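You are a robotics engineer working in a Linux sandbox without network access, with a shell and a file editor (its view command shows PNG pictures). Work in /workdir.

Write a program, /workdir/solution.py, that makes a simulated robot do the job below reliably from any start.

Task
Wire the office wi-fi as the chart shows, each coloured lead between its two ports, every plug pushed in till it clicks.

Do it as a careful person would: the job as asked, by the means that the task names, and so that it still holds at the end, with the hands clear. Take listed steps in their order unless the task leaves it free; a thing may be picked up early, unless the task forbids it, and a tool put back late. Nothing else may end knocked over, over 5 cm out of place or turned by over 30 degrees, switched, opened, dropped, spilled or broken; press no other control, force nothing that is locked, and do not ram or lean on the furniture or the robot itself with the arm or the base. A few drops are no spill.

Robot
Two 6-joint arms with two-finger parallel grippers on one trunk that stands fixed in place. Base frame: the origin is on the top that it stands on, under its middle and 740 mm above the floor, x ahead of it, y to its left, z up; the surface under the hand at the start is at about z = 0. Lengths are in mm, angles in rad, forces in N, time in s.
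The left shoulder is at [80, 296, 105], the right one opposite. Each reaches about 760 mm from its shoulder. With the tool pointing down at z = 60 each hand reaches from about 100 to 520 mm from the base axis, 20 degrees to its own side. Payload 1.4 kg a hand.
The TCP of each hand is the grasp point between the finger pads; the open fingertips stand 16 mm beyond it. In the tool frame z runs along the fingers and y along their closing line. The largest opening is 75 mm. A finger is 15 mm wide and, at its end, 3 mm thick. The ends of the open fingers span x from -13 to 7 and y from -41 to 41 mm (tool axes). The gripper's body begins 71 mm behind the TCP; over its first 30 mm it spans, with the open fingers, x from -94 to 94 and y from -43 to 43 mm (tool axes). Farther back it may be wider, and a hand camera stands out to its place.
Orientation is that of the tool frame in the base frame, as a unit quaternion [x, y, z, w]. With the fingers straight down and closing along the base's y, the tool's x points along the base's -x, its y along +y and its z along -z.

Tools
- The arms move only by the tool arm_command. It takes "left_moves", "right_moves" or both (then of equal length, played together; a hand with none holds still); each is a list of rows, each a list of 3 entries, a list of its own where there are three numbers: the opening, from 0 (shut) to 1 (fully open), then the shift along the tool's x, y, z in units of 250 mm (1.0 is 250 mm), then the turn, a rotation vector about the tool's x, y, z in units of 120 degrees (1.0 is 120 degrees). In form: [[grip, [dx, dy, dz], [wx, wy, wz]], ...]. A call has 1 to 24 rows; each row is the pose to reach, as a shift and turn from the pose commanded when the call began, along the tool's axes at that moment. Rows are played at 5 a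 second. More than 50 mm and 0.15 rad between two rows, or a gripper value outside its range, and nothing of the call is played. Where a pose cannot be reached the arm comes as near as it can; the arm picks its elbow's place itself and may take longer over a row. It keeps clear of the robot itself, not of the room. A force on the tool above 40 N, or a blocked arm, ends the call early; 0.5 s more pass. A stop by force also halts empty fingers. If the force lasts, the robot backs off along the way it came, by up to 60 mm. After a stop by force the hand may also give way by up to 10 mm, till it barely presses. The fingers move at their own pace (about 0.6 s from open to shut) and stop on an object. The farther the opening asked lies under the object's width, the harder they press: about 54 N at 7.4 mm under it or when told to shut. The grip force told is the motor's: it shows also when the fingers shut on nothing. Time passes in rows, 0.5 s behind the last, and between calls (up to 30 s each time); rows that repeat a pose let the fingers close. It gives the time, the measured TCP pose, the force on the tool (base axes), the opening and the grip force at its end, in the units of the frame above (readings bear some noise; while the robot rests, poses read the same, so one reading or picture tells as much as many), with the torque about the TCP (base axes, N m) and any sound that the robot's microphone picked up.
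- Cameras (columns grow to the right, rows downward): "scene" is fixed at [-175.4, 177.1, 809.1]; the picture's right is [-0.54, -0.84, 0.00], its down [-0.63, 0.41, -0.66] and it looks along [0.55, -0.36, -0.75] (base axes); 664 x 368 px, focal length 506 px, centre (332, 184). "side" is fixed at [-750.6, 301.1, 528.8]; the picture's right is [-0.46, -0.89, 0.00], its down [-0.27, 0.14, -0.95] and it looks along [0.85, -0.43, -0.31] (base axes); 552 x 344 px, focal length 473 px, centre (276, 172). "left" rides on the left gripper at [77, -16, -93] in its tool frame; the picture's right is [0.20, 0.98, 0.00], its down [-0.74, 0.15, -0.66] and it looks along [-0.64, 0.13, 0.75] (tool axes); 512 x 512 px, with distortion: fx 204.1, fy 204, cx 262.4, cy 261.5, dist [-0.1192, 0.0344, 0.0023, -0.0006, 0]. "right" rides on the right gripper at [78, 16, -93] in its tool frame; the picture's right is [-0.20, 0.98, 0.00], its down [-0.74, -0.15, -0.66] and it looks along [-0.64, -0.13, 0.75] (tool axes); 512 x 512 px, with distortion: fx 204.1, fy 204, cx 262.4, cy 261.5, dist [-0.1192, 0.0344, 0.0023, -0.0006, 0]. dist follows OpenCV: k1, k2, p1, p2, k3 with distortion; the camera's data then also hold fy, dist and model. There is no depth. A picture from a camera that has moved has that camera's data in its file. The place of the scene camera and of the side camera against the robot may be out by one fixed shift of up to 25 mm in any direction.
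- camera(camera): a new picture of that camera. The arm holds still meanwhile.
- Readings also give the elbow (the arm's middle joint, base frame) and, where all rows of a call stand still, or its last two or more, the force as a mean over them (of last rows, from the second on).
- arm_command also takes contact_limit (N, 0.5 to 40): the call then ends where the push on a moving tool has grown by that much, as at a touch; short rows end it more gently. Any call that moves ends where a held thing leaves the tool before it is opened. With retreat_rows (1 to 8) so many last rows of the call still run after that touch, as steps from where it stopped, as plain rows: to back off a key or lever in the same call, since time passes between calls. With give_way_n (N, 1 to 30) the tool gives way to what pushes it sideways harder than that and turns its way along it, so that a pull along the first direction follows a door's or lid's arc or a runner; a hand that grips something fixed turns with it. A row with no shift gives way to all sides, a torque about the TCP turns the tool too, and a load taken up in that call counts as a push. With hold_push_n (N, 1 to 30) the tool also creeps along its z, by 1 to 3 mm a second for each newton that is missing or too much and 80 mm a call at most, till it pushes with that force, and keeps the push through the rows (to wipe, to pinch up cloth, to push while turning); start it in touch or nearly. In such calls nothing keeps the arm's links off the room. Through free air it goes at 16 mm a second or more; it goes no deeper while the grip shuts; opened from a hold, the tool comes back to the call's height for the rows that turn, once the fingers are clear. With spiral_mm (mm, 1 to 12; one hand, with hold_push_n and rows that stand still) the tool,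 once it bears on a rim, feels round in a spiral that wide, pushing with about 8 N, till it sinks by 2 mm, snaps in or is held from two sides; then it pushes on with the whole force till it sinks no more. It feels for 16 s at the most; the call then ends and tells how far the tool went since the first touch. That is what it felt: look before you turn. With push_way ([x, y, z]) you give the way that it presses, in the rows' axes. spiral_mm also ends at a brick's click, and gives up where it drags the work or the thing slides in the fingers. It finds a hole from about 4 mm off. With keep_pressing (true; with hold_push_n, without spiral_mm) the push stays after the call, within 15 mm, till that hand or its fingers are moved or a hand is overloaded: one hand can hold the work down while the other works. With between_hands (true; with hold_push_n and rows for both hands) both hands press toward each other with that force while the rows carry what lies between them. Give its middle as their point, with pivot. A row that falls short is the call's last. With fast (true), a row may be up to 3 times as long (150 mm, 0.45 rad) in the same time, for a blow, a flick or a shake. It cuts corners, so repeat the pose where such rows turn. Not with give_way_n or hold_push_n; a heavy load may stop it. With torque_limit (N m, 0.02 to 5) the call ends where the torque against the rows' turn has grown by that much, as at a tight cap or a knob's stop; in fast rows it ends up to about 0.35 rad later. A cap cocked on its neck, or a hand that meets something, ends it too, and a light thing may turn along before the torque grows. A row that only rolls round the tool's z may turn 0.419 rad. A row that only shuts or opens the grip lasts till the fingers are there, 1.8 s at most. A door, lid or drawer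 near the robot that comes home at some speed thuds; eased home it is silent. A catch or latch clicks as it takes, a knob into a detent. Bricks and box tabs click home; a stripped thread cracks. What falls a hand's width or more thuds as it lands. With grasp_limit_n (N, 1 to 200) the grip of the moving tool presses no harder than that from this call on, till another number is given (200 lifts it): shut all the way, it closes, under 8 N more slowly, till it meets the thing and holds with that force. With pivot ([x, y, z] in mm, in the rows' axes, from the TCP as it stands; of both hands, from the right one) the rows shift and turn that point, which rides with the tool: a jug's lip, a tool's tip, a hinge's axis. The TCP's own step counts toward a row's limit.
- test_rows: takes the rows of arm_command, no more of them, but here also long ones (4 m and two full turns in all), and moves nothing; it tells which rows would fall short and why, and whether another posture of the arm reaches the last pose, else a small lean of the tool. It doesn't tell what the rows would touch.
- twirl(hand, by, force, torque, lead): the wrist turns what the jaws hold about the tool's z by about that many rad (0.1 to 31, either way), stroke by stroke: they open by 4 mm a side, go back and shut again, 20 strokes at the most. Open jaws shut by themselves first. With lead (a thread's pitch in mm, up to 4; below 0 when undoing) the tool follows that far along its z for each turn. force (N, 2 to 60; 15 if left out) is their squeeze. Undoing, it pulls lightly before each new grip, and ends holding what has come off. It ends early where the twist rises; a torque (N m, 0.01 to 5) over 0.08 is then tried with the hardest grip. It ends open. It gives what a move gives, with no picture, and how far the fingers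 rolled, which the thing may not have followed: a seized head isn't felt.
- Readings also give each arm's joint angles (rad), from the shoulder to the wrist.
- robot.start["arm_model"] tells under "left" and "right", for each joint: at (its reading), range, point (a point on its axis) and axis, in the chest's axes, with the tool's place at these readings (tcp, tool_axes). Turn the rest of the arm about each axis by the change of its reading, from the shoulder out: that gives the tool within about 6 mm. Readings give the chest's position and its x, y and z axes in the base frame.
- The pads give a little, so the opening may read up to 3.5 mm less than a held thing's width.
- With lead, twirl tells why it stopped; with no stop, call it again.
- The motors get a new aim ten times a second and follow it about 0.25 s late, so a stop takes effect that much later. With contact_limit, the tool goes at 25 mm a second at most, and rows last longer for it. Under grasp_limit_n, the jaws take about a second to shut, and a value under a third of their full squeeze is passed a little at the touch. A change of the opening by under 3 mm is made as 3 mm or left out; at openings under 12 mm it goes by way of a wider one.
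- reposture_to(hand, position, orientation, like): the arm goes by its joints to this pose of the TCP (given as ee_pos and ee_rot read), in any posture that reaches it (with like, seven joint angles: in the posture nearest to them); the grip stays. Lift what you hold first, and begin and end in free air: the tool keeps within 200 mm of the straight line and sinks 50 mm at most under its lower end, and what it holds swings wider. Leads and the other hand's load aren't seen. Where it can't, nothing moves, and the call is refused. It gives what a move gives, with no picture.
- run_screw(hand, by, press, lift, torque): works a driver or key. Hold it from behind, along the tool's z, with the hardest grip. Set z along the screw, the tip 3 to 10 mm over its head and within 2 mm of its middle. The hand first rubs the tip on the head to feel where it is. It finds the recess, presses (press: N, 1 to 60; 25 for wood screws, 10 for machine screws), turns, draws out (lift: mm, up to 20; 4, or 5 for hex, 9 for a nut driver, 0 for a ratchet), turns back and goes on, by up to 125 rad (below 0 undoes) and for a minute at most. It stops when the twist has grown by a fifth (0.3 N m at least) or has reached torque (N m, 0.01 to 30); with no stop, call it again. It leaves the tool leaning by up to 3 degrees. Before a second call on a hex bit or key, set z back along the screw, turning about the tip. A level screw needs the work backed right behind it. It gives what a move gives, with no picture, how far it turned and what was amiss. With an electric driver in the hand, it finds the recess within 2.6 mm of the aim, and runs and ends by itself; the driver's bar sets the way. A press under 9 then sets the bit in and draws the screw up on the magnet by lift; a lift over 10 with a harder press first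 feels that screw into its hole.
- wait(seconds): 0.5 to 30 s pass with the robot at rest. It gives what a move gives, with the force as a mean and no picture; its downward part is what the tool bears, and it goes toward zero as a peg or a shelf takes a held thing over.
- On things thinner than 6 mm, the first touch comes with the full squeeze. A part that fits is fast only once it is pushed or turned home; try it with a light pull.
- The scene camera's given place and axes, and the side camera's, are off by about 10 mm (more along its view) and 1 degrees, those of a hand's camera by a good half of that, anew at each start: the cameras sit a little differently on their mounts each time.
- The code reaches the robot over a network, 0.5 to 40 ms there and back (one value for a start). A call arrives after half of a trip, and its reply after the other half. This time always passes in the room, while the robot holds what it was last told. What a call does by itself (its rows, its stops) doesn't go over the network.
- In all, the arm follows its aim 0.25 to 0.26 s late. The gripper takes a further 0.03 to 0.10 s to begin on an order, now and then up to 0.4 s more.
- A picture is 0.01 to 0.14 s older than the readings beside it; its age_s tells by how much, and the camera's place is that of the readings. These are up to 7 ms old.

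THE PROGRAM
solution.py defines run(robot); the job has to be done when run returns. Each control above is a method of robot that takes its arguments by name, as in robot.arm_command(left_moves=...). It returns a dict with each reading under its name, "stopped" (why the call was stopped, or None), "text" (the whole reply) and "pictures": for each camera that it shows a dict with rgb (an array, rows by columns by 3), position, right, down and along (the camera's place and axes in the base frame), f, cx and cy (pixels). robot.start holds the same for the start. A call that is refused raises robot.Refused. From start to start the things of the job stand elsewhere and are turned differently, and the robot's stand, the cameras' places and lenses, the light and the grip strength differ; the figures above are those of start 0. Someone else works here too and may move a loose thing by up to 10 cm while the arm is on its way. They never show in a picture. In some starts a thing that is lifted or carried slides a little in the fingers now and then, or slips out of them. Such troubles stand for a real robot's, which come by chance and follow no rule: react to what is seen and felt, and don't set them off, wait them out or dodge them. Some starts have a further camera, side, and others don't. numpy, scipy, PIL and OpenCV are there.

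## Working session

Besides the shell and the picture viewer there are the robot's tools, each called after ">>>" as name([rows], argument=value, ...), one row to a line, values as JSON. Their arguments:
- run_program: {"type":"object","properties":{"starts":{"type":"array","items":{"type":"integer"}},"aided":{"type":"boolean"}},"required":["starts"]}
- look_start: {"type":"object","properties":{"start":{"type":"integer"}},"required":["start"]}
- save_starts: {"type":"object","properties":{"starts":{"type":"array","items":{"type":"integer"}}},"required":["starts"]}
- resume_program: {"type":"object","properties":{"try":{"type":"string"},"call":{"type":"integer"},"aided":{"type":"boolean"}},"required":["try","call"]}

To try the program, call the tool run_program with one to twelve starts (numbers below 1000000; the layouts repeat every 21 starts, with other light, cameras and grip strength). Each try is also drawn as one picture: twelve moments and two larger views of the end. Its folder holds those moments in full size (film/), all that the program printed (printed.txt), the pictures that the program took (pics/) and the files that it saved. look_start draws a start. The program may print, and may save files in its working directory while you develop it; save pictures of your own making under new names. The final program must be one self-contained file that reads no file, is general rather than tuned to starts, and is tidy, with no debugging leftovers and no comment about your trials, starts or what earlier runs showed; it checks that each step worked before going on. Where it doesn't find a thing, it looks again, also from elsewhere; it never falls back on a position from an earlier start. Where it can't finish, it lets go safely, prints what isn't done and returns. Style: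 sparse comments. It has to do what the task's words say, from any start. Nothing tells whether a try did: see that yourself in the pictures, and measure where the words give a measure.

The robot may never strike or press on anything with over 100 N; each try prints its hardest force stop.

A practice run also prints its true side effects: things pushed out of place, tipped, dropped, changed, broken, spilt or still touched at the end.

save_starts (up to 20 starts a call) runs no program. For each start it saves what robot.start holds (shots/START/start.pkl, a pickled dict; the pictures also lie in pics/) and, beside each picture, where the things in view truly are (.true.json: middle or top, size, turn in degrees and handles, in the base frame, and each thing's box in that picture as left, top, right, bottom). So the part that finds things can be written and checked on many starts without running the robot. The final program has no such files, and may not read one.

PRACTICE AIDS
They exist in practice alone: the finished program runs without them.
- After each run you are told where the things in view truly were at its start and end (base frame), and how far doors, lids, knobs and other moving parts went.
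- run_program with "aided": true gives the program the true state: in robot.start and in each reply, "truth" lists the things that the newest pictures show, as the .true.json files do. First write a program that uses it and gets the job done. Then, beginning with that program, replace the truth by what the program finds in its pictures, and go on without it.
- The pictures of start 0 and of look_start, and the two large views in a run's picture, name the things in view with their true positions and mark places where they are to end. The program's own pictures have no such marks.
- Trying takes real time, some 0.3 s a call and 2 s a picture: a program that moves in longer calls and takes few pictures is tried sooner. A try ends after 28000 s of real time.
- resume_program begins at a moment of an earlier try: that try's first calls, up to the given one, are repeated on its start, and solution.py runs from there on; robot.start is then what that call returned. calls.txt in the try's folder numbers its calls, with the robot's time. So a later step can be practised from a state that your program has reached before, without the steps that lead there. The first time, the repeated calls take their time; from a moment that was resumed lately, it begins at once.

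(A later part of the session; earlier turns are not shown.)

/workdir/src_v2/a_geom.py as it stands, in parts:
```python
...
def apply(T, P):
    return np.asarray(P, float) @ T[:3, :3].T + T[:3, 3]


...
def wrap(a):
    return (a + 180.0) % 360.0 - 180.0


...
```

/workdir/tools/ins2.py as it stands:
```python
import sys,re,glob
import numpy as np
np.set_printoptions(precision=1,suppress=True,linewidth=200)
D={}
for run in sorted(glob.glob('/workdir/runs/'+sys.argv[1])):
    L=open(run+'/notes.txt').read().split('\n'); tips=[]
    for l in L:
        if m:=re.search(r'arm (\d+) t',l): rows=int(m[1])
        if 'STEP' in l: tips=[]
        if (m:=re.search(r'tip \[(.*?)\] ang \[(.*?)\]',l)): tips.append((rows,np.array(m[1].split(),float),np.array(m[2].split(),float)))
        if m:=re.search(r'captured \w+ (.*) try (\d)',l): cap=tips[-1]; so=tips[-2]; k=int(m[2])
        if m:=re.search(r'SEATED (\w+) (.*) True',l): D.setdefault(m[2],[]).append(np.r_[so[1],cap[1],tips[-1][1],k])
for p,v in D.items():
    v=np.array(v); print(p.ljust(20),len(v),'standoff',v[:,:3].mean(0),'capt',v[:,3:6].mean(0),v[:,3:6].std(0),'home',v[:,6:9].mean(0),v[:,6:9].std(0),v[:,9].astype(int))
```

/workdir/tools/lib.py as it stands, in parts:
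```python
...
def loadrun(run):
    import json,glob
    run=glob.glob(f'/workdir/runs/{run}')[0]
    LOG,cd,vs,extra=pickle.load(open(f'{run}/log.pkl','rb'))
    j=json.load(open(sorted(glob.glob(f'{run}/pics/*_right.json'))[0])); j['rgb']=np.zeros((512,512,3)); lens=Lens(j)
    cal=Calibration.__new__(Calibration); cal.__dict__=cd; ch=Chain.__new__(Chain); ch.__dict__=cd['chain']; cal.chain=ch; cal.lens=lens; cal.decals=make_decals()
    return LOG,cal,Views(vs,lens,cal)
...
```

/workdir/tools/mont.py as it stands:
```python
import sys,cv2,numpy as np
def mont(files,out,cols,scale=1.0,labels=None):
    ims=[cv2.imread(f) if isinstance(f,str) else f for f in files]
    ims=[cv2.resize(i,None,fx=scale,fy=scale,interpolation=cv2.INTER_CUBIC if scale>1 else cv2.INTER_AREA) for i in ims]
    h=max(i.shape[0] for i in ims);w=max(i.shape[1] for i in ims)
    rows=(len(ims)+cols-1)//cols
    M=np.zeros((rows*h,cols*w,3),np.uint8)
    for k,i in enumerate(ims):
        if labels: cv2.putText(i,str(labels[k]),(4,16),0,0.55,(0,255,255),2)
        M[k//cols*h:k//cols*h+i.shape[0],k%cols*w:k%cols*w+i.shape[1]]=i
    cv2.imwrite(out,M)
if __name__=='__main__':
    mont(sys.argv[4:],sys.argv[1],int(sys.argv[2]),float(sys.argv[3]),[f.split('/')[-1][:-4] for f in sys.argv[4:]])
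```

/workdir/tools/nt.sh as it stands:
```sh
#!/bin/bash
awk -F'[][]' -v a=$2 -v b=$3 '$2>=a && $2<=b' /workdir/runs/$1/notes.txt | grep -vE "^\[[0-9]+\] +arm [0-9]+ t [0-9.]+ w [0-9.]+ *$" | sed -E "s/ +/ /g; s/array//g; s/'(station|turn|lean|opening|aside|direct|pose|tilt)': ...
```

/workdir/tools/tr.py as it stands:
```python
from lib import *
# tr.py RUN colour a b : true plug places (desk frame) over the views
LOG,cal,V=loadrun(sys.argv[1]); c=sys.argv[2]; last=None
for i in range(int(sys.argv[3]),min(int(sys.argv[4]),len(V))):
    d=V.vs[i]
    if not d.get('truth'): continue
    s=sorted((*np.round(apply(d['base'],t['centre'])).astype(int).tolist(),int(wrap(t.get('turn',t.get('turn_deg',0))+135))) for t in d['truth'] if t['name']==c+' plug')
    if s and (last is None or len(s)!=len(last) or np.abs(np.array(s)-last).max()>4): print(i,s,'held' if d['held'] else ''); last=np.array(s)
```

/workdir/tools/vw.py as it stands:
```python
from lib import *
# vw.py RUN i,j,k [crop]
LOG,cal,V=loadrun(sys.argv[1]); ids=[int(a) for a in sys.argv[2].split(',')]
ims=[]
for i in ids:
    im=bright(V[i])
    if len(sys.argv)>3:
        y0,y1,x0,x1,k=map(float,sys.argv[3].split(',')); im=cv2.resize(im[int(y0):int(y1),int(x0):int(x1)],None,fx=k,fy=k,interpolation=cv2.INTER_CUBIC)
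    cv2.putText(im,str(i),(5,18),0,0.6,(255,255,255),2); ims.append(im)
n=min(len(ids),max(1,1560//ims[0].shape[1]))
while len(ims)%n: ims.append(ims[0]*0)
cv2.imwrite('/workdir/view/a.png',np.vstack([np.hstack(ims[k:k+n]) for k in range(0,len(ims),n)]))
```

>>> run_program(starts=[23,26,29,30,31,32,33,34,35,36,37,38], aided=true)

```text
start 23: the program ran to its end; ended at 470 s after 265 calls; force stops 0; side effects: none; picture: runs/015_start23/film.png
truly, at the start (base frame, mm): red lead middle [118.0, -159.0, 3.0]; red plug middle [188.0, -277.0, 6.0], turned -142.0 degrees; red plug middle [218.0, -254.0, 6.0], turned -142.0 degrees; yellow lead middle [182.0, -120.0, 3.0]; yellow plug middle [271.0, -199.0, 6.0], turned -122.0 degrees; yellow plug middle [291.0, -166.0, 6.0], turned -122.0 degrees; blue lead middle [465.0, -284.0, 3.0]; blue plug middle [376.0, -210.0, 6.0], turned 49.0 degrees; blue plug middle [401.0, -182.0, 6.0], turned 49.0 degrees; green lead middle [479.0, -460.0, 3.0]; green plug middle [367.0, -379.0, 6.0], turned 46.0 degrees; green plug middle [393.0, -352.0, 6.0], turned 46.0 degrees; wiring chart middle [505.0, 54.0, 163.0], turned -43.0 degrees
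truly, at the end (base frame, mm): red lead middle [129.0, -88.0, 20.0]; red plug middle [300.0, -88.0, 38.0], turned -45.0 degrees; red plug middle [131.0, 82.0, 38.0], turned -46.0 degrees; yellow lead middle [201.0, -140.0, 20.0]; yellow plug middle [339.0, -125.0, 38.0], turned -45.0 degrees; yellow plug middle [217.0, -2.0, 38.0], turned -45.0 degrees; blue lead middle [374.0, -291.0, 21.0]; blue plug middle [500.0, -285.0, 38.0], turned -45.0 degrees; blue plug middle [378.0, -162.0, 38.0], turned -45.0 degrees; green lead middle [419.0, -374.0, 19.0]; green plug middle [416.0, -200.0, 38.0], turned -45.0 degrees; green plug middle [592.0, -377.0, 38.0], turned -45.0 degrees; wiring chart middle [505.0, 54.0, 163.0], turned -43.0 degrees
All four leads are plugged in.

start 26: the program ran to its end; ended at 420 s after 233 calls; force stops 0; side effects: none; picture: runs/015_start26/film.png
truly, at the start (base frame, mm): red lead middle [138.0, -120.0, 3.0]; red plug middle [215.0, -234.0, 6.0], turned -138.0 degrees; red plug middle [243.0, -209.0, 6.0], turned -138.0 degrees; yellow lead middle [193.0, -20.0, 3.0]; yellow plug middle [267.0, -112.0, 6.0], turned -134.0 degrees; yellow plug middle [294.0, -85.0, 6.0], turned -134.0 degrees; blue lead middle [516.0, -377.0, 3.0]; blue plug middle [415.0, -314.0, 6.0], turned 49.0 degrees; blue plug middle [440.0, -285.0, 6.0], turned 49.0 degrees; green lead middle [332.0, -430.0, 3.0]; green plug middle [264.0, -309.0, 6.0], turned 21.0 degrees; green plug middle [299.0, -295.0, 6.0], turned 21.0 degrees; wiring chart middle [541.0, 17.0, 163.0], turned -45.0 degrees
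truly, at the end (base frame, mm): red lead middle [173.0, -101.0, 34.0]; red plug middle [300.0, -88.0, 38.0], turned -45.0 degrees; red plug middle [132.0, 81.0, 39.0], turned -45.0 degrees; yellow lead middle [195.0, -120.0, 24.0]; yellow plug middle [218.0, -2.0, 38.0], turned -45.0 degrees; yellow plug middle [338.0, -124.0, 38.0], turned -49.0 degrees; blue lead middle [375.0, -291.0, 25.0]; blue plug middle [500.0, -285.0, 38.0], turned -45.0 degrees; blue plug middle [378.0, -163.0, 38.0], turned -44.0 degrees; green lead middle [417.0, -372.0, 18.0]; green plug middle [416.0, -201.0, 38.0], turned -45.0 degrees; green plug middle [592.0, -377.0, 38.0], turned -45.0 degrees; wiring chart middle [541.0, 17.0, 163.0], turned -45.0 degrees
All four leads are plugged in.

start 29: the program ran to its end; ended at 499 s after 272 calls; force stops 0; side effects: none; picture: runs/015_start29/film.png
truly, at the start (base frame, mm): red lead middle [186.0, -113.0, 3.0]; red plug middle [220.0, -246.0, 6.0], turned -157.0 degrees; red plug middle [255.0, -232.0, 6.0], turned -157.0 degrees; yellow lead middle [151.0, -148.0, 5.0]; yellow plug middle [266.0, -167.0, 7.0], turned -89.0 degrees; yellow plug middle [272.0, -129.0, 6.0], turned -90.0 degrees; blue lead middle [491.0, -323.0, 3.0]; blue plug middle [400.0, -247.0, 6.0], turned 41.0 degrees; blue plug middle [428.0, -222.0, 6.0], turned 41.0 degrees; green lead middle [443.0, -364.0, 3.0]; green plug middle [333.0, -279.0, 6.0], turned 45.0 degrees; green plug middle [360.0, -252.0, 6.0], turned 45.0 degrees; wiring chart middle [541.0, 17.0, 163.0], turned -45.0 degrees
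truly, at the end (base frame, mm): red lead middle [139.0, -82.0, 28.0]; red plug middle [300.0, -87.0, 39.0], turned -133.0 degrees; red plug middle [131.0, 82.0, 38.0], turned -44.0 degrees; yellow lead middle [196.0, -134.0, 22.0]; yellow plug middle [339.0, -124.0, 38.0], turned -48.0 degrees; yellow plug middle [217.0, -2.0, 38.0], turned -46.0 degrees; blue lead middle [372.0, -280.0, 28.0]; blue plug middle [499.0, -285.0, 38.0], turned -48.0 degrees; blue plug middle [378.0, -162.0, 38.0], turned -45.0 degrees; green lead middle [419.0, -374.0, 18.0]; green plug middle [416.0, -201.0, 38.0], turned -45.0 degrees; green plug middle [592.0, -377.0, 38.0], turned -45.0 degrees; wiring chart middle [541.0, 17.0, 163.0], turned -45.0 degrees
All four leads are plugged in.

start 30: the program ran to its end; ended at 857 s after 534 calls; force stops 0; side effects: none; picture: runs/015_start30/film.png
truly, at the start (base frame, mm): red lead middle [148.0, -80.0, 4.0]; red plug middle [177.0, -216.0, 6.0], turned -163.0 degrees; red plug middle [228.0, -193.0, 6.0], turned -150.0 degrees; yellow lead middle [160.0, -46.0, 4.0]; yellow plug middle [222.0, -141.0, 7.0], turned -133.0 degrees; yellow plug middle [254.0, -126.0, 6.0], turned -136.0 degrees; blue lead middle [496.0, -327.0, 3.0]; blue plug middle [406.0, -249.0, 6.0], turned 40.0 degrees; blue plug middle [435.0, -225.0, 6.0], turned 40.0 degrees; green lead middle [375.0, -352.0, 3.0]; green plug middle [285.0, -246.0, 6.0], turned 32.0 degrees; green plug middle [317.0, -226.0, 6.0], turned 32.0 degrees; wiring chart middle [560.0, -5.0, 163.0], turned -46.0 degrees
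truly, at the end (base frame, mm): red lead middle [152.0, -55.0, 25.0]; red plug middle [299.0, -87.0, 38.0], turned 133.0 degrees; red plug middle [132.0, 81.0, 38.0], turned -40.0 degrees; yellow lead middle [199.0, -89.0, 21.0]; yellow plug middle [340.0, -125.0, 38.0], turned -43.0 degrees; yellow plug middle [217.0, -3.0, 38.0], turned -44.0 degrees; blue lead middle [377.0, -302.0, 25.0]; blue plug middle [378.0, -162.0, 38.0], turned -45.0 degrees; blue plug middle [500.0, -284.0, 38.0], turned -45.0 degrees; green lead middle [416.0, -370.0, 17.0]; green plug middle [416.0, -200.0, 38.0], turned -45.0 degrees; green plug middle [592.0, -377.0, 38.0], turned -46.0 degrees; wiring chart middle [560.0, -5.0, 163.0], turned -46.0 degrees
Setback: the fingers met something on their way down.
Setback: the plug did not go home.
All four leads are plugged in.

start 31: the program ran to its end; ended at 584 s after 340 calls; force stops 0; side effects: none; picture: runs/015_start31/film.png
truly, at the start (base frame, mm): red lead middle [132.0, -131.0, 3.0]; red plug middle [220.0, -236.0, 6.0], turned -132.0 degrees; red plug middle [246.0, -208.0, 6.0], turned -132.0 degrees; yellow lead middle [164.0, -8.0, 3.0]; yellow plug middle [248.0, -93.0, 6.0], turned -126.0 degrees; yellow plug middle [270.0, -62.0, 6.0], turned -126.0 degrees; blue lead middle [492.0, -382.0, 3.0]; blue plug middle [408.0, -298.0, 6.0], turned 36.0 degrees; blue plug middle [438.0, -276.0, 6.0], turned 36.0 degrees; green lead middle [396.0, -473.0, 3.0]; green plug middle [322.0, -355.0, 6.0], turned 24.0 degrees; green plug middle [356.0, -340.0, 6.0], turned 24.0 degrees; wiring chart middle [537.0, 19.0, 163.0], turned -45.0 degrees
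truly, at the end (base frame, mm): red lead middle [166.0, -88.0, 26.0]; red plug middle [300.0, -88.0, 38.0], turned -45.0 degrees; red plug middle [131.0, 82.0, 38.0], turned -44.0 degrees; yellow lead middle [198.0, -118.0, 26.0]; yellow plug middle [217.0, -2.0, 38.0], turned -45.0 degrees; yellow plug middle [339.0, -124.0, 38.0], turned -48.0 degrees; blue lead middle [359.0, -296.0, 23.0]; blue plug middle [378.0, -162.0, 38.0], turned -45.0 degrees; blue plug middle [500.0, -284.0, 38.0], turned -47.0 degrees; green lead middle [377.0, -369.0, 10.0]; green plug middle [416.0, -200.0, 38.0], turned -45.0 degrees; green plug middle [548.0, -432.0, 6.0], turned -95.0 degrees; wiring chart middle [537.0, 19.0, 163.0], turned -45.0 degrees
Setback: a pose is out of reach.
Setback: no loose plug found.
Setback: the plug lies out of reach.
Setback: the plug did not go home.
Not done: no plug is home in print server LAN.

start 32: the program ran to its end; ended at 402 s after 257 calls; force stops 0; side effects: wifi red lead is still touched; picture: runs/015_start32/film.png
truly, at the start (base frame, mm): red lead middle [117.0, -38.0, 3.0]; red plug middle [150.0, -172.0, 6.0], turned -158.0 degrees; red plug middle [185.0, -158.0, 6.0], turned -158.0 degrees; yellow lead middle [253.0, -100.0, 3.0]; yellow plug middle [269.0, -218.0, 6.0], turned -163.0 degrees; yellow plug middle [306.0, -207.0, 6.0], turned -163.0 degrees; blue lead middle [513.0, -391.0, 3.0]; blue plug middle [428.0, -308.0, 6.0], turned 37.0 degrees; blue plug middle [458.0, -285.0, 6.0], turned 37.0 degrees; green lead middle [351.0, -479.0, 3.0]; green plug middle [286.0, -357.0, 6.0], turned 20.0 degrees; green plug middle [322.0, -344.0, 6.0], turned 20.0 degrees; wiring chart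 middle [549.0, 0.0, 163.0], turned -41.0 degrees
truly, at the end (base frame, mm): red lead middle [124.0, -17.0, 27.0]; red plug middle [299.0, -87.0, 38.0], turned 132.0 degrees; red plug middle [131.0, 82.0, 39.0], turned -47.0 degrees; yellow lead middle [237.0, -75.0, 24.0]; yellow plug middle [339.0, -124.0, 38.0], turned -45.0 degrees; yellow plug middle [217.0, -2.0, 38.0], turned -45.0 degrees; blue lead middle [372.0, -288.0, 24.0]; blue plug middle [497.0, -285.0, 38.0], turned -51.0 degrees; blue plug middle [378.0, -162.0, 38.0], turned -45.0 degrees; green lead middle [416.0, -371.0, 17.0]; green plug middle [416.0, -200.0, 38.0], turned -45.0 degrees; green plug middle [592.0, -376.0, 38.0], turned -45.0 degrees; wiring chart middle [549.0, 0.0, 163.0], turned -41.0 degrees
Setback: the arm was stopped.
Setback: no room for the hand at the plug.
All four leads are plugged in.

start 33: the program ran to its end; ended at 482 s after 264 calls; force stops 0; side effects: none; picture: runs/015_start33/film.png
truly, at the start (base frame, mm): red lead middle [160.0, -14.0, 3.0]; red plug middle [197.0, -147.0, 6.0], turned -157.0 degrees; red plug middle [232.0, -132.0, 6.0], turned -157.0 degrees; yellow lead middle [270.0, -20.0, 3.0]; yellow plug middle [312.0, -119.0, 6.0], turned -168.0 degrees; yellow plug middle [349.0, -111.0, 6.0], turned -168.0 degrees; blue lead middle [462.0, -289.0, 3.0]; blue plug middle [403.0, -186.0, 6.0], turned 20.0 degrees; blue plug middle [438.0, -173.0, 6.0], turned 19.0 degrees; green lead middle [439.0, -379.0, 3.0]; green plug middle [312.0, -325.0, 6.0], turned 60.0 degrees; green plug middle [331.0, -292.0, 6.0], turned 57.0 degrees; wiring chart middle [575.0, 50.0, 163.0], turned -45.0 degrees
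truly, at the end (base frame, mm): red lead middle [169.0, -50.0, 28.0]; red plug middle [336.0, -52.0, 38.0], turned -109.0 degrees; red plug middle [167.0, 117.0, 38.0], turned -45.0 degrees; yellow lead middle [242.0, -87.0, 21.0]; yellow plug middle [253.0, 33.0, 38.0], turned -45.0 degrees; yellow plug middle [374.0, -88.0, 38.0], turned -48.0 degrees; blue lead middle [408.0, -255.0, 21.0]; blue plug middle [536.0, -249.0, 38.0], turned -45.0 degrees; blue plug middle [413.0, -127.0, 38.0], turned -45.0 degrees; green lead middle [454.0, -339.0, 19.0]; green plug middle [452.0, -165.0, 38.0], turned -45.0 degrees; green plug middle [627.0, -341.0, 38.0], turned -46.0 degrees; wiring chart middle [575.0, 50.0, 163.0], turned -45.0 degrees
All four leads are plugged in.

start 34: the program ran to its end; ended at 394 s after 234 calls; force stops 0; side effects: none; picture: runs/015_start34/film.png
truly, at the start (base frame, mm): red lead middle [135.0, -150.0, 3.0]; red plug middle [211.0, -265.0, 6.0], turned -139.0 degrees; red plug middle [239.0, -240.0, 6.0], turned -139.0 degrees; yellow lead middle [156.0, 27.0, 3.0]; yellow plug middle [223.0, -66.0, 6.0], turned -146.0 degrees; yellow plug middle [254.0, -45.0, 6.0], turned -146.0 degrees; blue lead middle [354.0, -313.0, 3.0]; blue plug middle [275.0, -224.0, 6.0], turned 33.0 degrees; blue plug middle [307.0, -204.0, 6.0], turned 33.0 degrees; green lead middle [393.0, -456.0, 3.0]; green plug middle [294.0, -358.0, 6.0], turned 38.0 degrees; green plug middle [324.0, -335.0, 6.0], turned 38.0 degrees; wiring chart middle [541.0, 17.0, 163.0], turned -45.0 degrees
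truly, at the end (base frame, mm): red lead middle [129.0, -87.0, 18.0]; red plug middle [300.0, -88.0, 38.0], turned -45.0 degrees; red plug middle [131.0, 82.0, 38.0], turned -45.0 degrees; yellow lead middle [211.0, -131.0, 20.0]; yellow plug middle [217.0, -3.0, 38.0], turned -44.0 degrees; yellow plug middle [339.0, -124.0, 38.0], turned -46.0 degrees; blue lead middle [363.0, -300.0, 21.0]; blue plug middle [378.0, -162.0, 38.0], turned -45.0 degrees; blue plug middle [500.0, -284.0, 38.0], turned -45.0 degrees; green lead middle [419.0, -374.0, 19.0]; green plug middle [416.0, -200.0, 38.0], turned -45.0 degrees; green plug middle [592.0, -376.0, 38.0], turned -45.0 degrees; wiring chart middle [541.0, 17.0, 163.0], turned -45.0 degrees
Setback: the fingers met something on their way down.
All four leads are plugged in.

start 35: the program ran to its end; ended at 597 s after 332 calls; force stops 0; side effects: none; picture: runs/015_start35/film.png
truly, at the start (base frame, mm): red lead middle [158.0, -179.0, 3.0]; red plug middle [237.0, -292.0, 6.0], turned -137.0 degrees; red plug middle [265.0, -266.0, 6.0], turned -137.0 degrees; yellow lead middle [216.0, -98.0, 3.0]; yellow plug middle [281.0, -199.0, 6.0], turned -138.0 degrees; yellow plug middle [309.0, -174.0, 6.0], turned -138.0 degrees; blue lead middle [440.0, -371.0, 3.0]; blue plug middle [398.0, -256.0, 6.0], turned 10.0 degrees; blue plug middle [437.0, -256.0, 6.0], turned 15.0 degrees; green lead middle [465.0, -461.0, 4.0]; green plug middle [348.0, -383.0, 6.0], turned 49.0 degrees; green plug middle [377.0, -356.0, 6.0], turned 49.0 degrees; wiring chart middle [537.0, 12.0, 163.0], turned -45.0 degrees
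truly, at the end (base frame, mm): red lead middle [130.0, -84.0, 16.0]; red plug middle [300.0, -88.0, 39.0], turned -45.0 degrees; red plug middle [131.0, 82.0, 39.0], turned -46.0 degrees; yellow lead middle [200.0, -139.0, 20.0]; yellow plug middle [339.0, -124.0, 38.0], turned -46.0 degrees; yellow plug middle [218.0, -2.0, 38.0], turned -45.0 degrees; blue lead middle [371.0, -289.0, 20.0]; blue plug middle [499.0, -285.0, 37.0], turned -47.0 degrees; blue plug middle [378.0, -162.0, 38.0], turned -45.0 degrees; green lead middle [419.0, -374.0, 19.0]; green plug middle [416.0, -200.0, 38.0], turned -45.0 degrees; green plug middle [592.0, -376.0, 38.0], turned -45.0 degrees; wiring chart middle [537.0, 12.0, 163.0], turned -45.0 degrees
Setback: no loose plug found.
Setback: the plug did not go home.
Not done: no plug is home in access point LAN.

start 36: the program ran to its end; ended at 439 s after 237 calls; force stops 0; side effects: none; picture: runs/015_start36/film.png
truly, at the start (base frame, mm): red lead middle [155.0, -149.0, 3.0]; red plug middle [198.0, -279.0, 6.0], turned -154.0 degrees; red plug middle [232.0, -263.0, 6.0], turned -154.0 degrees; yellow lead middle [229.0, -112.0, 3.0]; yellow plug middle [281.0, -220.0, 6.0], turned -145.0 degrees; yellow plug middle [312.0, -198.0, 6.0], turned -145.0 degrees; blue lead middle [473.0, -312.0, 3.0]; blue plug middle [392.0, -225.0, 6.0], turned 34.0 degrees; blue plug middle [423.0, -204.0, 6.0], turned 35.0 degrees; green lead middle [406.0, -428.0, 3.0]; green plug middle [316.0, -323.0, 6.0], turned 33.0 degrees; green plug middle [348.0, -302.0, 6.0], turned 33.0 degrees; wiring chart middle [469.0, 72.0, 163.0], turned -46.0 degrees
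truly, at the end (base frame, mm): red lead middle [128.0, -86.0, 25.0]; red plug middle [300.0, -88.0, 38.0], turned -10.0 degrees; red plug middle [131.0, 82.0, 38.0], turned -46.0 degrees; yellow lead middle [199.0, -137.0, 20.0]; yellow plug middle [339.0, -124.0, 38.0], turned -47.0 degrees; yellow plug middle [218.0, -2.0, 38.0], turned -45.0 degrees; blue lead middle [371.0, -277.0, 28.0]; blue plug middle [500.0, -284.0, 38.0], turned -45.0 degrees; blue plug middle [378.0, -162.0, 38.0], turned -45.0 degrees; green lead middle [419.0, -374.0, 18.0]; green plug middle [416.0, -200.0, 38.0], turned -45.0 degrees; green plug middle [592.0, -376.0, 38.0], turned -45.0 degrees; wiring chart middle [469.0, 72.0, 163.0], turned -46.0 degrees
All four leads are plugged in.

start 37: the program ran to its end; ended at 655 s after 441 calls; force stops 1, the hardest at 40 N; side effects: none; picture: runs/015_start37/film.png
truly, at the start (base frame, mm): red lead middle [123.0, -21.0, 3.0]; red plug middle [146.0, -156.0, 6.0], turned -162.0 degrees; red plug middle [182.0, -145.0, 6.0], turned -162.0 degrees; yellow lead middle [230.0, -94.0, 3.0]; yellow plug middle [293.0, -195.0, 6.0], turned -139.0 degrees; yellow plug middle [322.0, -170.0, 6.0], turned -139.0 degrees; blue lead middle [486.0, -377.0, 3.0]; blue plug middle [394.0, -301.0, 6.0], turned 41.0 degrees; blue plug middle [423.0, -276.0, 6.0], turned 41.0 degrees; green lead middle [292.0, -383.0, 3.0]; green plug middle [243.0, -254.0, 6.0], turned 13.0 degrees; green plug middle [280.0, -245.0, 6.0], turned 13.0 degrees; wiring chart middle [578.0, -31.0, 163.0], turned -42.0 degrees
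truly, at the end (base frame, mm): red lead middle [137.0, -82.0, 27.0]; red plug middle [299.0, -88.0, 38.0], turned -108.0 degrees; red plug middle [132.0, 81.0, 39.0], turned -44.0 degrees; yellow lead middle [245.0, -207.0, 24.0]; yellow plug middle [340.0, -126.0, 38.0], turned -42.0 degrees; yellow plug middle [283.0, -204.0, 8.0], turned -141.0 degrees; blue lead middle [363.0, -300.0, 18.0]; blue plug middle [378.0, -163.0, 37.0], turned -44.0 degrees; blue plug middle [500.0, -285.0, 38.0], turned -45.0 degrees; green lead middle [419.0, -374.0, 19.0]; green plug middle [416.0, -200.0, 38.0], turned -45.0 degrees; green plug middle [592.0, -376.0, 38.0], turned -45.0 degrees; wiring chart middle [578.0, -31.0, 163.0], turned -42.0 degrees
Setback: the arm was stopped on its way.
Setback: the plug is not where it was seen.
Setback: the plug is not where it was seen.
Setback: the fingers met something on their way down.
Setback: the plug is not where it was seen.
Not done: no plug is home in fibre modem LAN.

start 38: the program ran to its end; ended at 499 s after 300 calls; force stops 0; side effects: none; picture: runs/015_start38/film.png
truly, at the start (base frame, mm): red lead middle [24.0, -141.0, 3.0]; red plug middle [151.0, -195.0, 6.0], turned -105.0 degrees; red plug middle [160.0, -158.0, 6.0], turned -105.0 degrees; yellow lead middle [182.0, -111.0, 3.0]; yellow plug middle [291.0, -161.0, 6.0], turned -106.0 degrees; yellow plug middle [301.0, -125.0, 6.0], turned -106.0 degrees; blue lead middle [509.0, -327.0, 3.0]; blue plug middle [404.0, -279.0, 6.0], turned 65.0 degrees; blue plug middle [420.0, -245.0, 6.0], turned 65.0 degrees; green lead middle [344.0, -307.0, 3.0]; green plug middle [209.0, -289.0, 6.0], turned 80.0 degrees; green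 plug middle [215.0, -252.0, 6.0], turned 80.0 degrees; wiring chart middle [541.0, 17.0, 163.0], turned -45.0 degrees
truly, at the end (base frame, mm): red lead middle [140.0, -93.0, 19.0]; red plug middle [300.0, -88.0, 39.0], turned -45.0 degrees; red plug middle [132.0, 82.0, 38.0], turned -44.0 degrees; yellow lead middle [184.0, -86.0, 27.0]; yellow plug middle [338.0, -123.0, 38.0], turned -49.0 degrees; yellow plug middle [216.0, -1.0, 38.0], turned -49.0 degrees; blue lead middle [380.0, -261.0, 19.0]; blue plug middle [378.0, -162.0, 38.0], turned -45.0 degrees; blue plug middle [500.0, -285.0, 38.0], turned -45.0 degrees; green lead middle [470.0, -321.0, 102.0]; green plug middle [416.0, -203.0, 38.0], turned 140.0 degrees; green plug middle [591.0, -378.0, 38.0], turned -45.0 degrees; wiring chart middle [541.0, 17.0, 163.0], turned -45.0 degrees
All four leads are plugged in.
```

```bash
cd /workdir; python tools/sm.py '015*'; python tools/ins2.py '015*'
```

```text
015_start23 470s | Y0 p OK | Y11 OK | R18 OK | R24 lay | R28 lay | R32 OK | G38 lay | G42 OK | B48 OK | B54 t3 OK | G62 lay | G67 t5 OK [print server LAN None True]
015_start26 420s | Y0 OK | Y11 OK | R18 OK | R24 OK | G31 OK | B37 lay | B41 t3 OK | B48 t1 OK | G54 lay | G58 t4 OK [print server LAN None True]
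015_start29 499s | Y0 p p p p OK | Y11 OK | R17 OK | R23 lay | R28 OK | G34 t3 p OK | B41 t3 OK | B48 t3 OK | G56 lay | G61 lay | G65 t5 OK
015_start30 858s | Y0 t1 OK | Y11 lay | Y15 OK | R21 t2 OK | R29 !fingers met something on the! | R36 lay | R40 w16 lay | R44 w16 lay | R48 w16 lay | G52 OK | B58 t1 p t2 p t3 p !plug did not go home! lay | B64 OK | B70 t3 OK | G77 lay | G81 w2 lay | G85 t3 OK [router 12 V IN inf False] [print server LAN None True] | R100 w16 lay | R104 w16 lay | R108 w16 lay | R112 w16 lay | R116 w16 lay [router 12 V IN inf False] | R125 w15 lay | R129 w15 lay | R133 w15 lay | R137 lay | R141 OK
015_start31 584s | Y0 OK | Y11 OK | R17 t1 OK | R23 OK | G32 OK !a pose is out of reach! | B38 lay | B42 w3 lay | B46 t1 OK | B52 OK | G58 w2 lay | G62 t5 OK [print server LAN inf True] | G77 !no loose plug found! [print server LAN inf False] [print server LAN inf False] | G103 !plug lies out of reach! [print server LAN 0 False] p p p p p p POP !plug did not go home! [print server LAN inf False]
015_start32 402s | Y0 OK | Y11 OK | R17 OK | R23 !arm was stopped! | R28 lay | R32 w15 OK | G38 OK | B44 !no room for hand at plug! | B47 OK | B53 w2 lay | B57 OK | G65 lay | G69 OK [access point LAN 3 True]
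015_start33 482s | Y0 lay | Y9 p OK | Y15 OK | R22 lay | R26 OK | R32 OK | G38 lay | G42 OK | B48 t5 OK | B55 t1 OK | G62 lay | G66 t5 OK
015_start34 394s | Y0 p OK | Y11 !fingers met something on the! | Y14 t3 OK | R21 OK | R27 OK | G33 lay | G37 OK | B43 OK | B49 OK | G55 lay | G59 t1 OK [print server LAN None True]
015_start35 597s | Y0 OK | Y11 OK | R18 OK | R24 OK | G30 lay | G34 OK | B40 t3 OK | B47 OK | G53 lay | G58 OK [access point LAN inf True] | B71 !no loose plug found! [access point LAN 1 False] p p p p p p POP !plug did not go home! [access point LAN inf False] [print server LAN None True] | B96 t3 p p p p p p OK [access point LAN inf True]
015_start36 439s | Y0 OK | Y11 OK | R18 OK | R24 lay | R29 OK | G35 OK | B41 t1 p t3 OK | B48 t3 OK | G56 lay | G60 t3 OK
015_start37 655s | Y0 p OK | Y11 OK | R18 w2 lay | R22 POP FORCE !arm was stopped on its way! [fibre modem LAN inf True] | R30 !plug is not where it was see! | R34 !plug is not where it was see! | R37 lay | R41 OK | R48 t3 OK | G55 OK | B61 OK | B67 OK | G73 OK [fibre modem LAN inf False] | Y86 !fingers met something on the! | Y90 lay | Y94 lay | Y98 lay | Y102 w17 lay [fibre modem LAN inf False] [router LAN 1 3 True] [print server LAN None True] | Y114 w16 lay | Y118 w17 lay | Y122 w17 lay | Y127 !plug is not where it was see! | Y131 lay [fibre modem LAN inf False]
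015_start38 499s | Y0 OK | Y11 OK | R17 w2 lay | R21 OK | R27 p p OK | G33 lay | G37 OK | B43 lay | B47 lay | B52 lay | B56 t3 OK | B63 lay | B68 t2 OK | G76 t1 OK [router LAN 2 3 True]
fibre modem LAN      12 standoff [ 0.2 -6.8 -0.7] capt [ 1.5  6.  -0.7] [0.6 1.3 0.5] home [ 0.5 11.2 -0.5] [0.8 1.2 0.8] [0 0 0 1 0 0 0 0 0 0 0 0]
router WAN           12 standoff [-0.2 -7.1 -0.8] capt [-0.8  7.6 -0.5] [0.4 0.7 0.4] home [-0.8 11.7 -0.8] [0.4 0.7 0.5] [0 0 0 0 0 0 0 3 0 0 0 0]
power unit 12 V OUT  12 standoff [ 0.1 -6.7 -0.9] capt [ 1.9  5.6 -0.5] [0.8 0.7 0.6] home [ 2.  10.1 -0.2] [0.8 0.7 0.5] [0 0 0 2 1 0 0 0 0 0 0 0]
router 12 V IN       12 standoff [ 0.2 -6.6 -0.4] capt [-0.   4.9  0.2] [0.3 0.6 0.9] home [0.1 8.  0.2] [0.5 1.  1.1] [0 0 0 0 0 0 0 0 0 0 3 0]
print server LAN     12 standoff [ 0.8 -6.   1.4] capt [-1.4  8.5 -0.2] [0.6 1.4 0.6] home [-1.3 13.9 -0.3] [0.7 1.6 0.5] [0 0 3 0 0 0 0 0 0 0 0 0]
access point LAN     13 standoff [-0.3 -5.8 -0.1] capt [-1.5  6.9  0. ] [0.4 2.2 0.5] home [-1.5 12.8  0.3] [0.5 1.5 0.4] [0 3 3 0 1 0 5 0 3 3 3 0 3]
router LAN 1         12 standoff [-0.5 -6.4 -0.4] capt [-1.   7.1  0. ] [0.7 1.6 0.7] home [-0.7 12.3  0.1] [0.5 1.3 0.6] [3 1 3 3 0 0 1 0 0 3 0 2]
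router LAN 2         12 standoff [-0.4 -6.1 -0.5] capt [-1.3  7.  -0.1] [0.5 2.1 0.4] home [-1.2 12.9  0. ] [0.6 1.  0.3] [5 4 5 3 5 0 5 1 0 3 0 1]
```

```bash
cd /workdir/tools; n=$(grep -m1 "pop" ../runs/015_start37/notes.txt | sed -E 's/\[([0-9]+)\].*/\1/'); ./nt.sh 015_start37 $((n-26)) $((n+4)) 170 | grep -v confirm; python vw.py 015_start37 5,18,22,25,26,27
```

```text
[57] view 19 marks 9 tool [ -95.17 -119.81 74.77 103.39 19.72 -0.29] res [-0.31 0.19 0. ]
[57] option [-141.03 -154.63 6.06] -20 power unit 12 V OUT 0.83 cord 7 (False, (np.float64(-57.0), 0, 180, 0), 14, 0)
[57] option [-141.06 -165.44 6.57] -17 power unit 12 V OUT 0.83 cord 7 (False, (np.float64(-57.0), 0, 180, 0), 14, 0)
[57] travel [-193.79 -134.98 49.1 159.57 0. 0. ] routes 1 wanted 10 spare 26.2
[59] view 20 marks 1 tool [-193.77 -133.71 50.61 158.74 0.33 0.19] res [0. 0.43 0.1 ]
[62] gripped [ -56.66 0. 11.86 -180. 0.35 0. ] asked [-56.3 0. 11. 180. 0. 0. ] width 2.0
[63] view 21 marks 1 tool [-193.77 -134.42 17.89 159.27 0.31 -0.07] res [0.01 0.38 0.1 ]
[64] spot [-126.03 -94.63] yaw 31 swing -84 rests 12 cost 0.51
[64] travel [-174.37 -124.19 32.96 -148.56 0.35 0. ] routes 1 wanted 10 spare 33.0
[69] STEP red
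[69] travel [-152.47 -89.04 75. 96.03 0. 0. ] routes 1 wanted 10 spare 34.3
[71] view 22 marks 8 tool [-153.45 -90.03 74.82 96.7 0.06 0.18] res [0.03 0.07 0.04]
[71] found red near [-126.03 -94.63] [([-118.36, -121.86, 5.43, -1.49]), ([-134.46, -167.58, 6.4 , -8.87])]
[71] travel [-72.05 -95.66 75. 97.67 10. -0. ] routes 1 wanted 10 spare 31.0
[73] view 23 marks 9 tool [-73.49 -95.57 74.62 97.68 9.85 -0.09] res [-0.06 -0.23 -0.3 ]
[73] travel [-153.49 -106.63 75. 97.67 10. -0. ] routes 1 wanted 10 spare 41.5
[75] view 24 marks 8 tool [-153.87 -106.09 74.93 97.92 9.8 0.21] res [ 0.34 -0.11 -0.01]
[75] option [-118.78 -122.13 4.98] -3 power unit 12 V OUT 0.0 cord 7 (True, (-2, 29, 0, 0), 28, 0)
[75] option [-133.73 -167.37 4.71] -8 power unit 12 V OUT 0.55 cord 7 (False, (19, 0, 180, 0), 28, 0)
[75] travel [-129.43 -121.6 50.8 -2.84 29. 0. ] routes 1 wanted 10 spare 48.6
[77] view 25 marks 3 tool [-130.15 -121.49 52. -2.7 28.53 0.07] res [-0.42 0.13 -0.26]
[77] refit [-118.6 -122.45 5.88] [-2.73 2.01 2.01] doubt [0.01 0.05 0.15]
[80] gripped [-10.72 0. 12.51 0. 28.77 -0. ] asked [-10.66 0. 12.7 -0. 29. 0. ] width 10.9
[81] view 26 marks 3 tool [-129.59 -121.4 18.62 -2.74 28.65 -0.05] res [-0.59 0.45 -0.15]
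[81] travel [-311.15 -55.72 47.45 90. 28.77 45. ] routes 2 wanted 10 spare 0.5
[82] arm 24 t 128.1 w 10.9 heard: pop stopped in row 24 (right hand): the force on the tool passed its limit at 40 N (the readings are from after the stop); the commanded
[83] rep 0 t 128.8 w 10.9
[83] SETBACK the arm was stopped on its way
[85] travel [-124.68 -30.67 75. 88.63 20. -0. ] routes 2 wanted 10 spare 3.0
```

View /workdir/view/a.png

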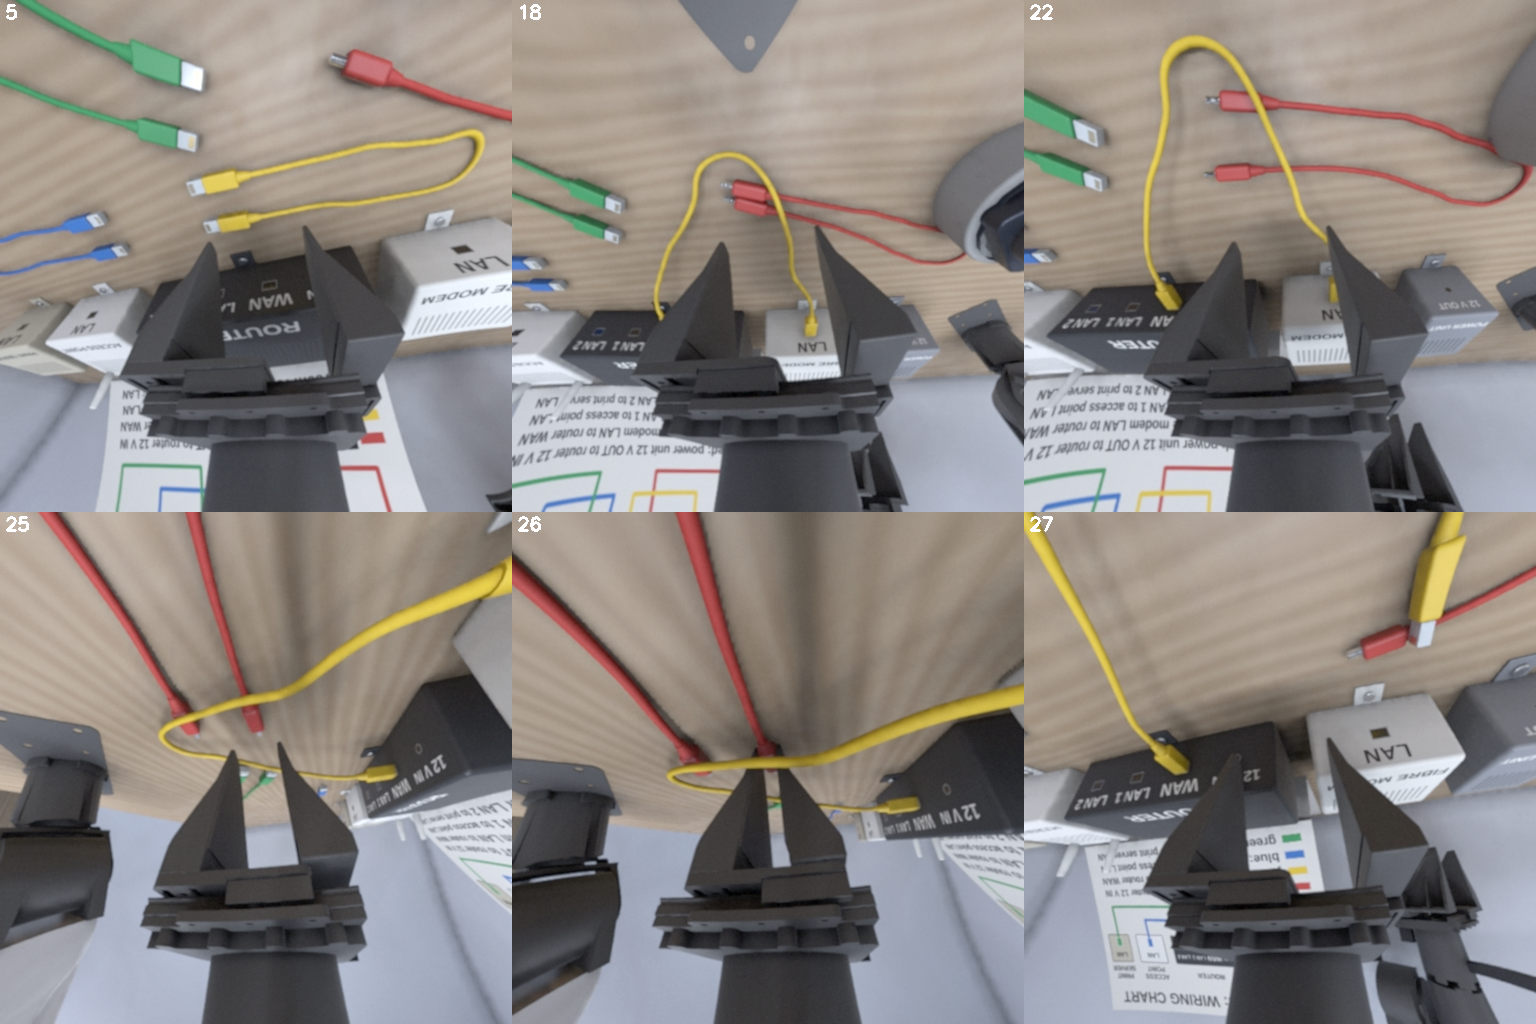

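View /workdir/runs/015_start38/film.png

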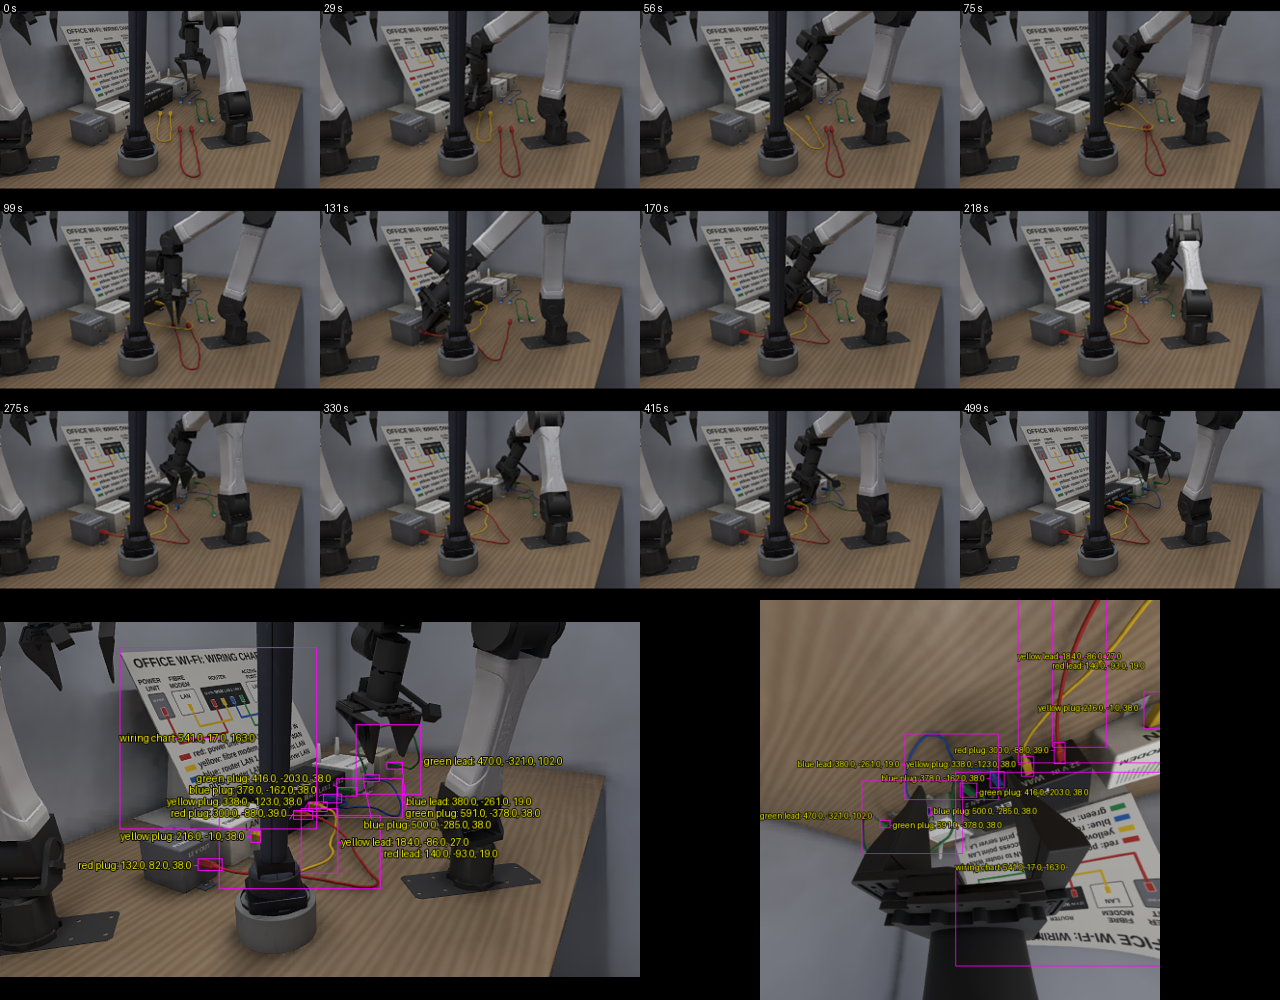

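View /workdir/runs/015_start32/film.png

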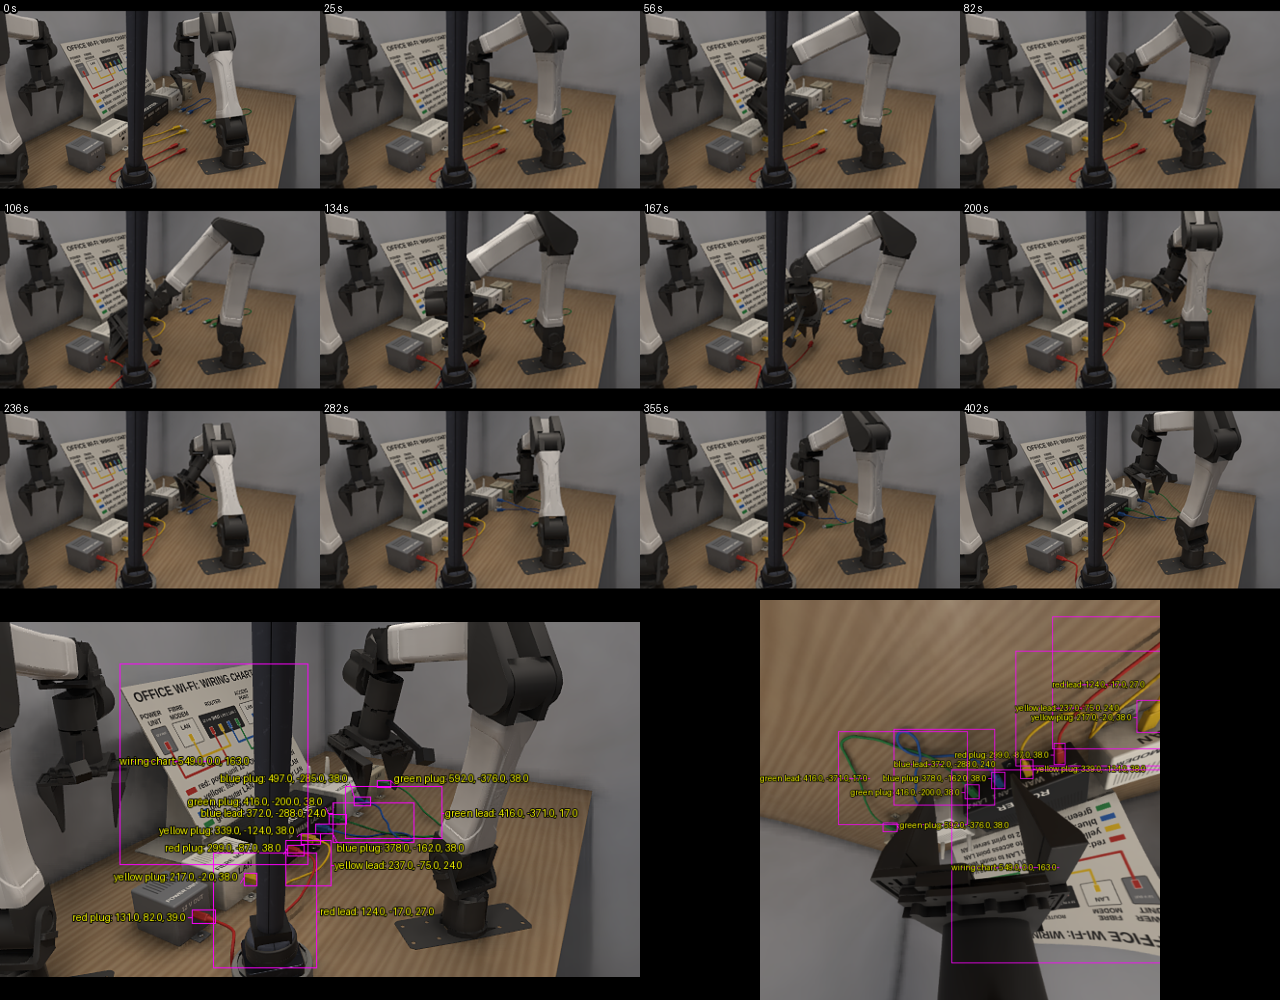

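```bash
cd /workdir/tools; cat > t3.py <<'E'
from lib import *
LOG,cal,V=loadrun('015_start38'); last=None
for i,d in enumerate(V.vs):
    if not d.get('truth'): continue
    s=sorted((*np.round(apply(d['base'],t['centre'])).astype(int).tolist(),int(wrap(t['yaw']+135)),t['tilt']) for t in d['truth'] if t['name']=='green plug')
    s=[a for a in s if a[0]<290]
    if s and (last is None or len(s)!=len(last) or np.abs(np.array(s)-last).max()>6): print(i,s); last=np.array(s)
print([t for t in V.vs[-3]['truth'] if t['name']=='green plug'])
E
python t3.py; sed -i "s/t.get('turn',t.get('turn_deg',0))/t['yaw']/" tr.py; python vw.py 015_start38 43,76,78,79,80,81 0,400,0,512,1
```

```text
5 [(-29, -192, 5, -145, 90), (-7, -222, 5, -145, 90)]
37 [(7, -210, 8, -149, 90), (111, -269, 8, -73, 88)]
41 [(39, -212, 7, -156, 90)]
60 [(51, -215, 7, -154, 90)]
68 [(56, -216, 7, -161, 90)]
73 [(119, -269, 8, 106, 94)]
74 [(117, -279, 7, 106, 93)]
81 [(79, -31, 43, -91, 92)]
82 [(75, -12, 43, -90, 90)]
87 [(78, -14, 43, -81, 89)]
[{'name': 'green plug', 'centre': [417.0, -204.0, 38.0], 'size': [14.0, 12.0, 51.0], 'yaw': 144.0, 'tilt': 89, 'foot_top_z': [32.0, 45.0]}, {'name': 'green plug', 'centre': [590.0, -377.0, 38.0], 'size': [14.0, 12.0, 51.0], 'yaw': -48.0, 'tilt': 90, 'foot_top_z': [32.0, 44.0]}]
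```

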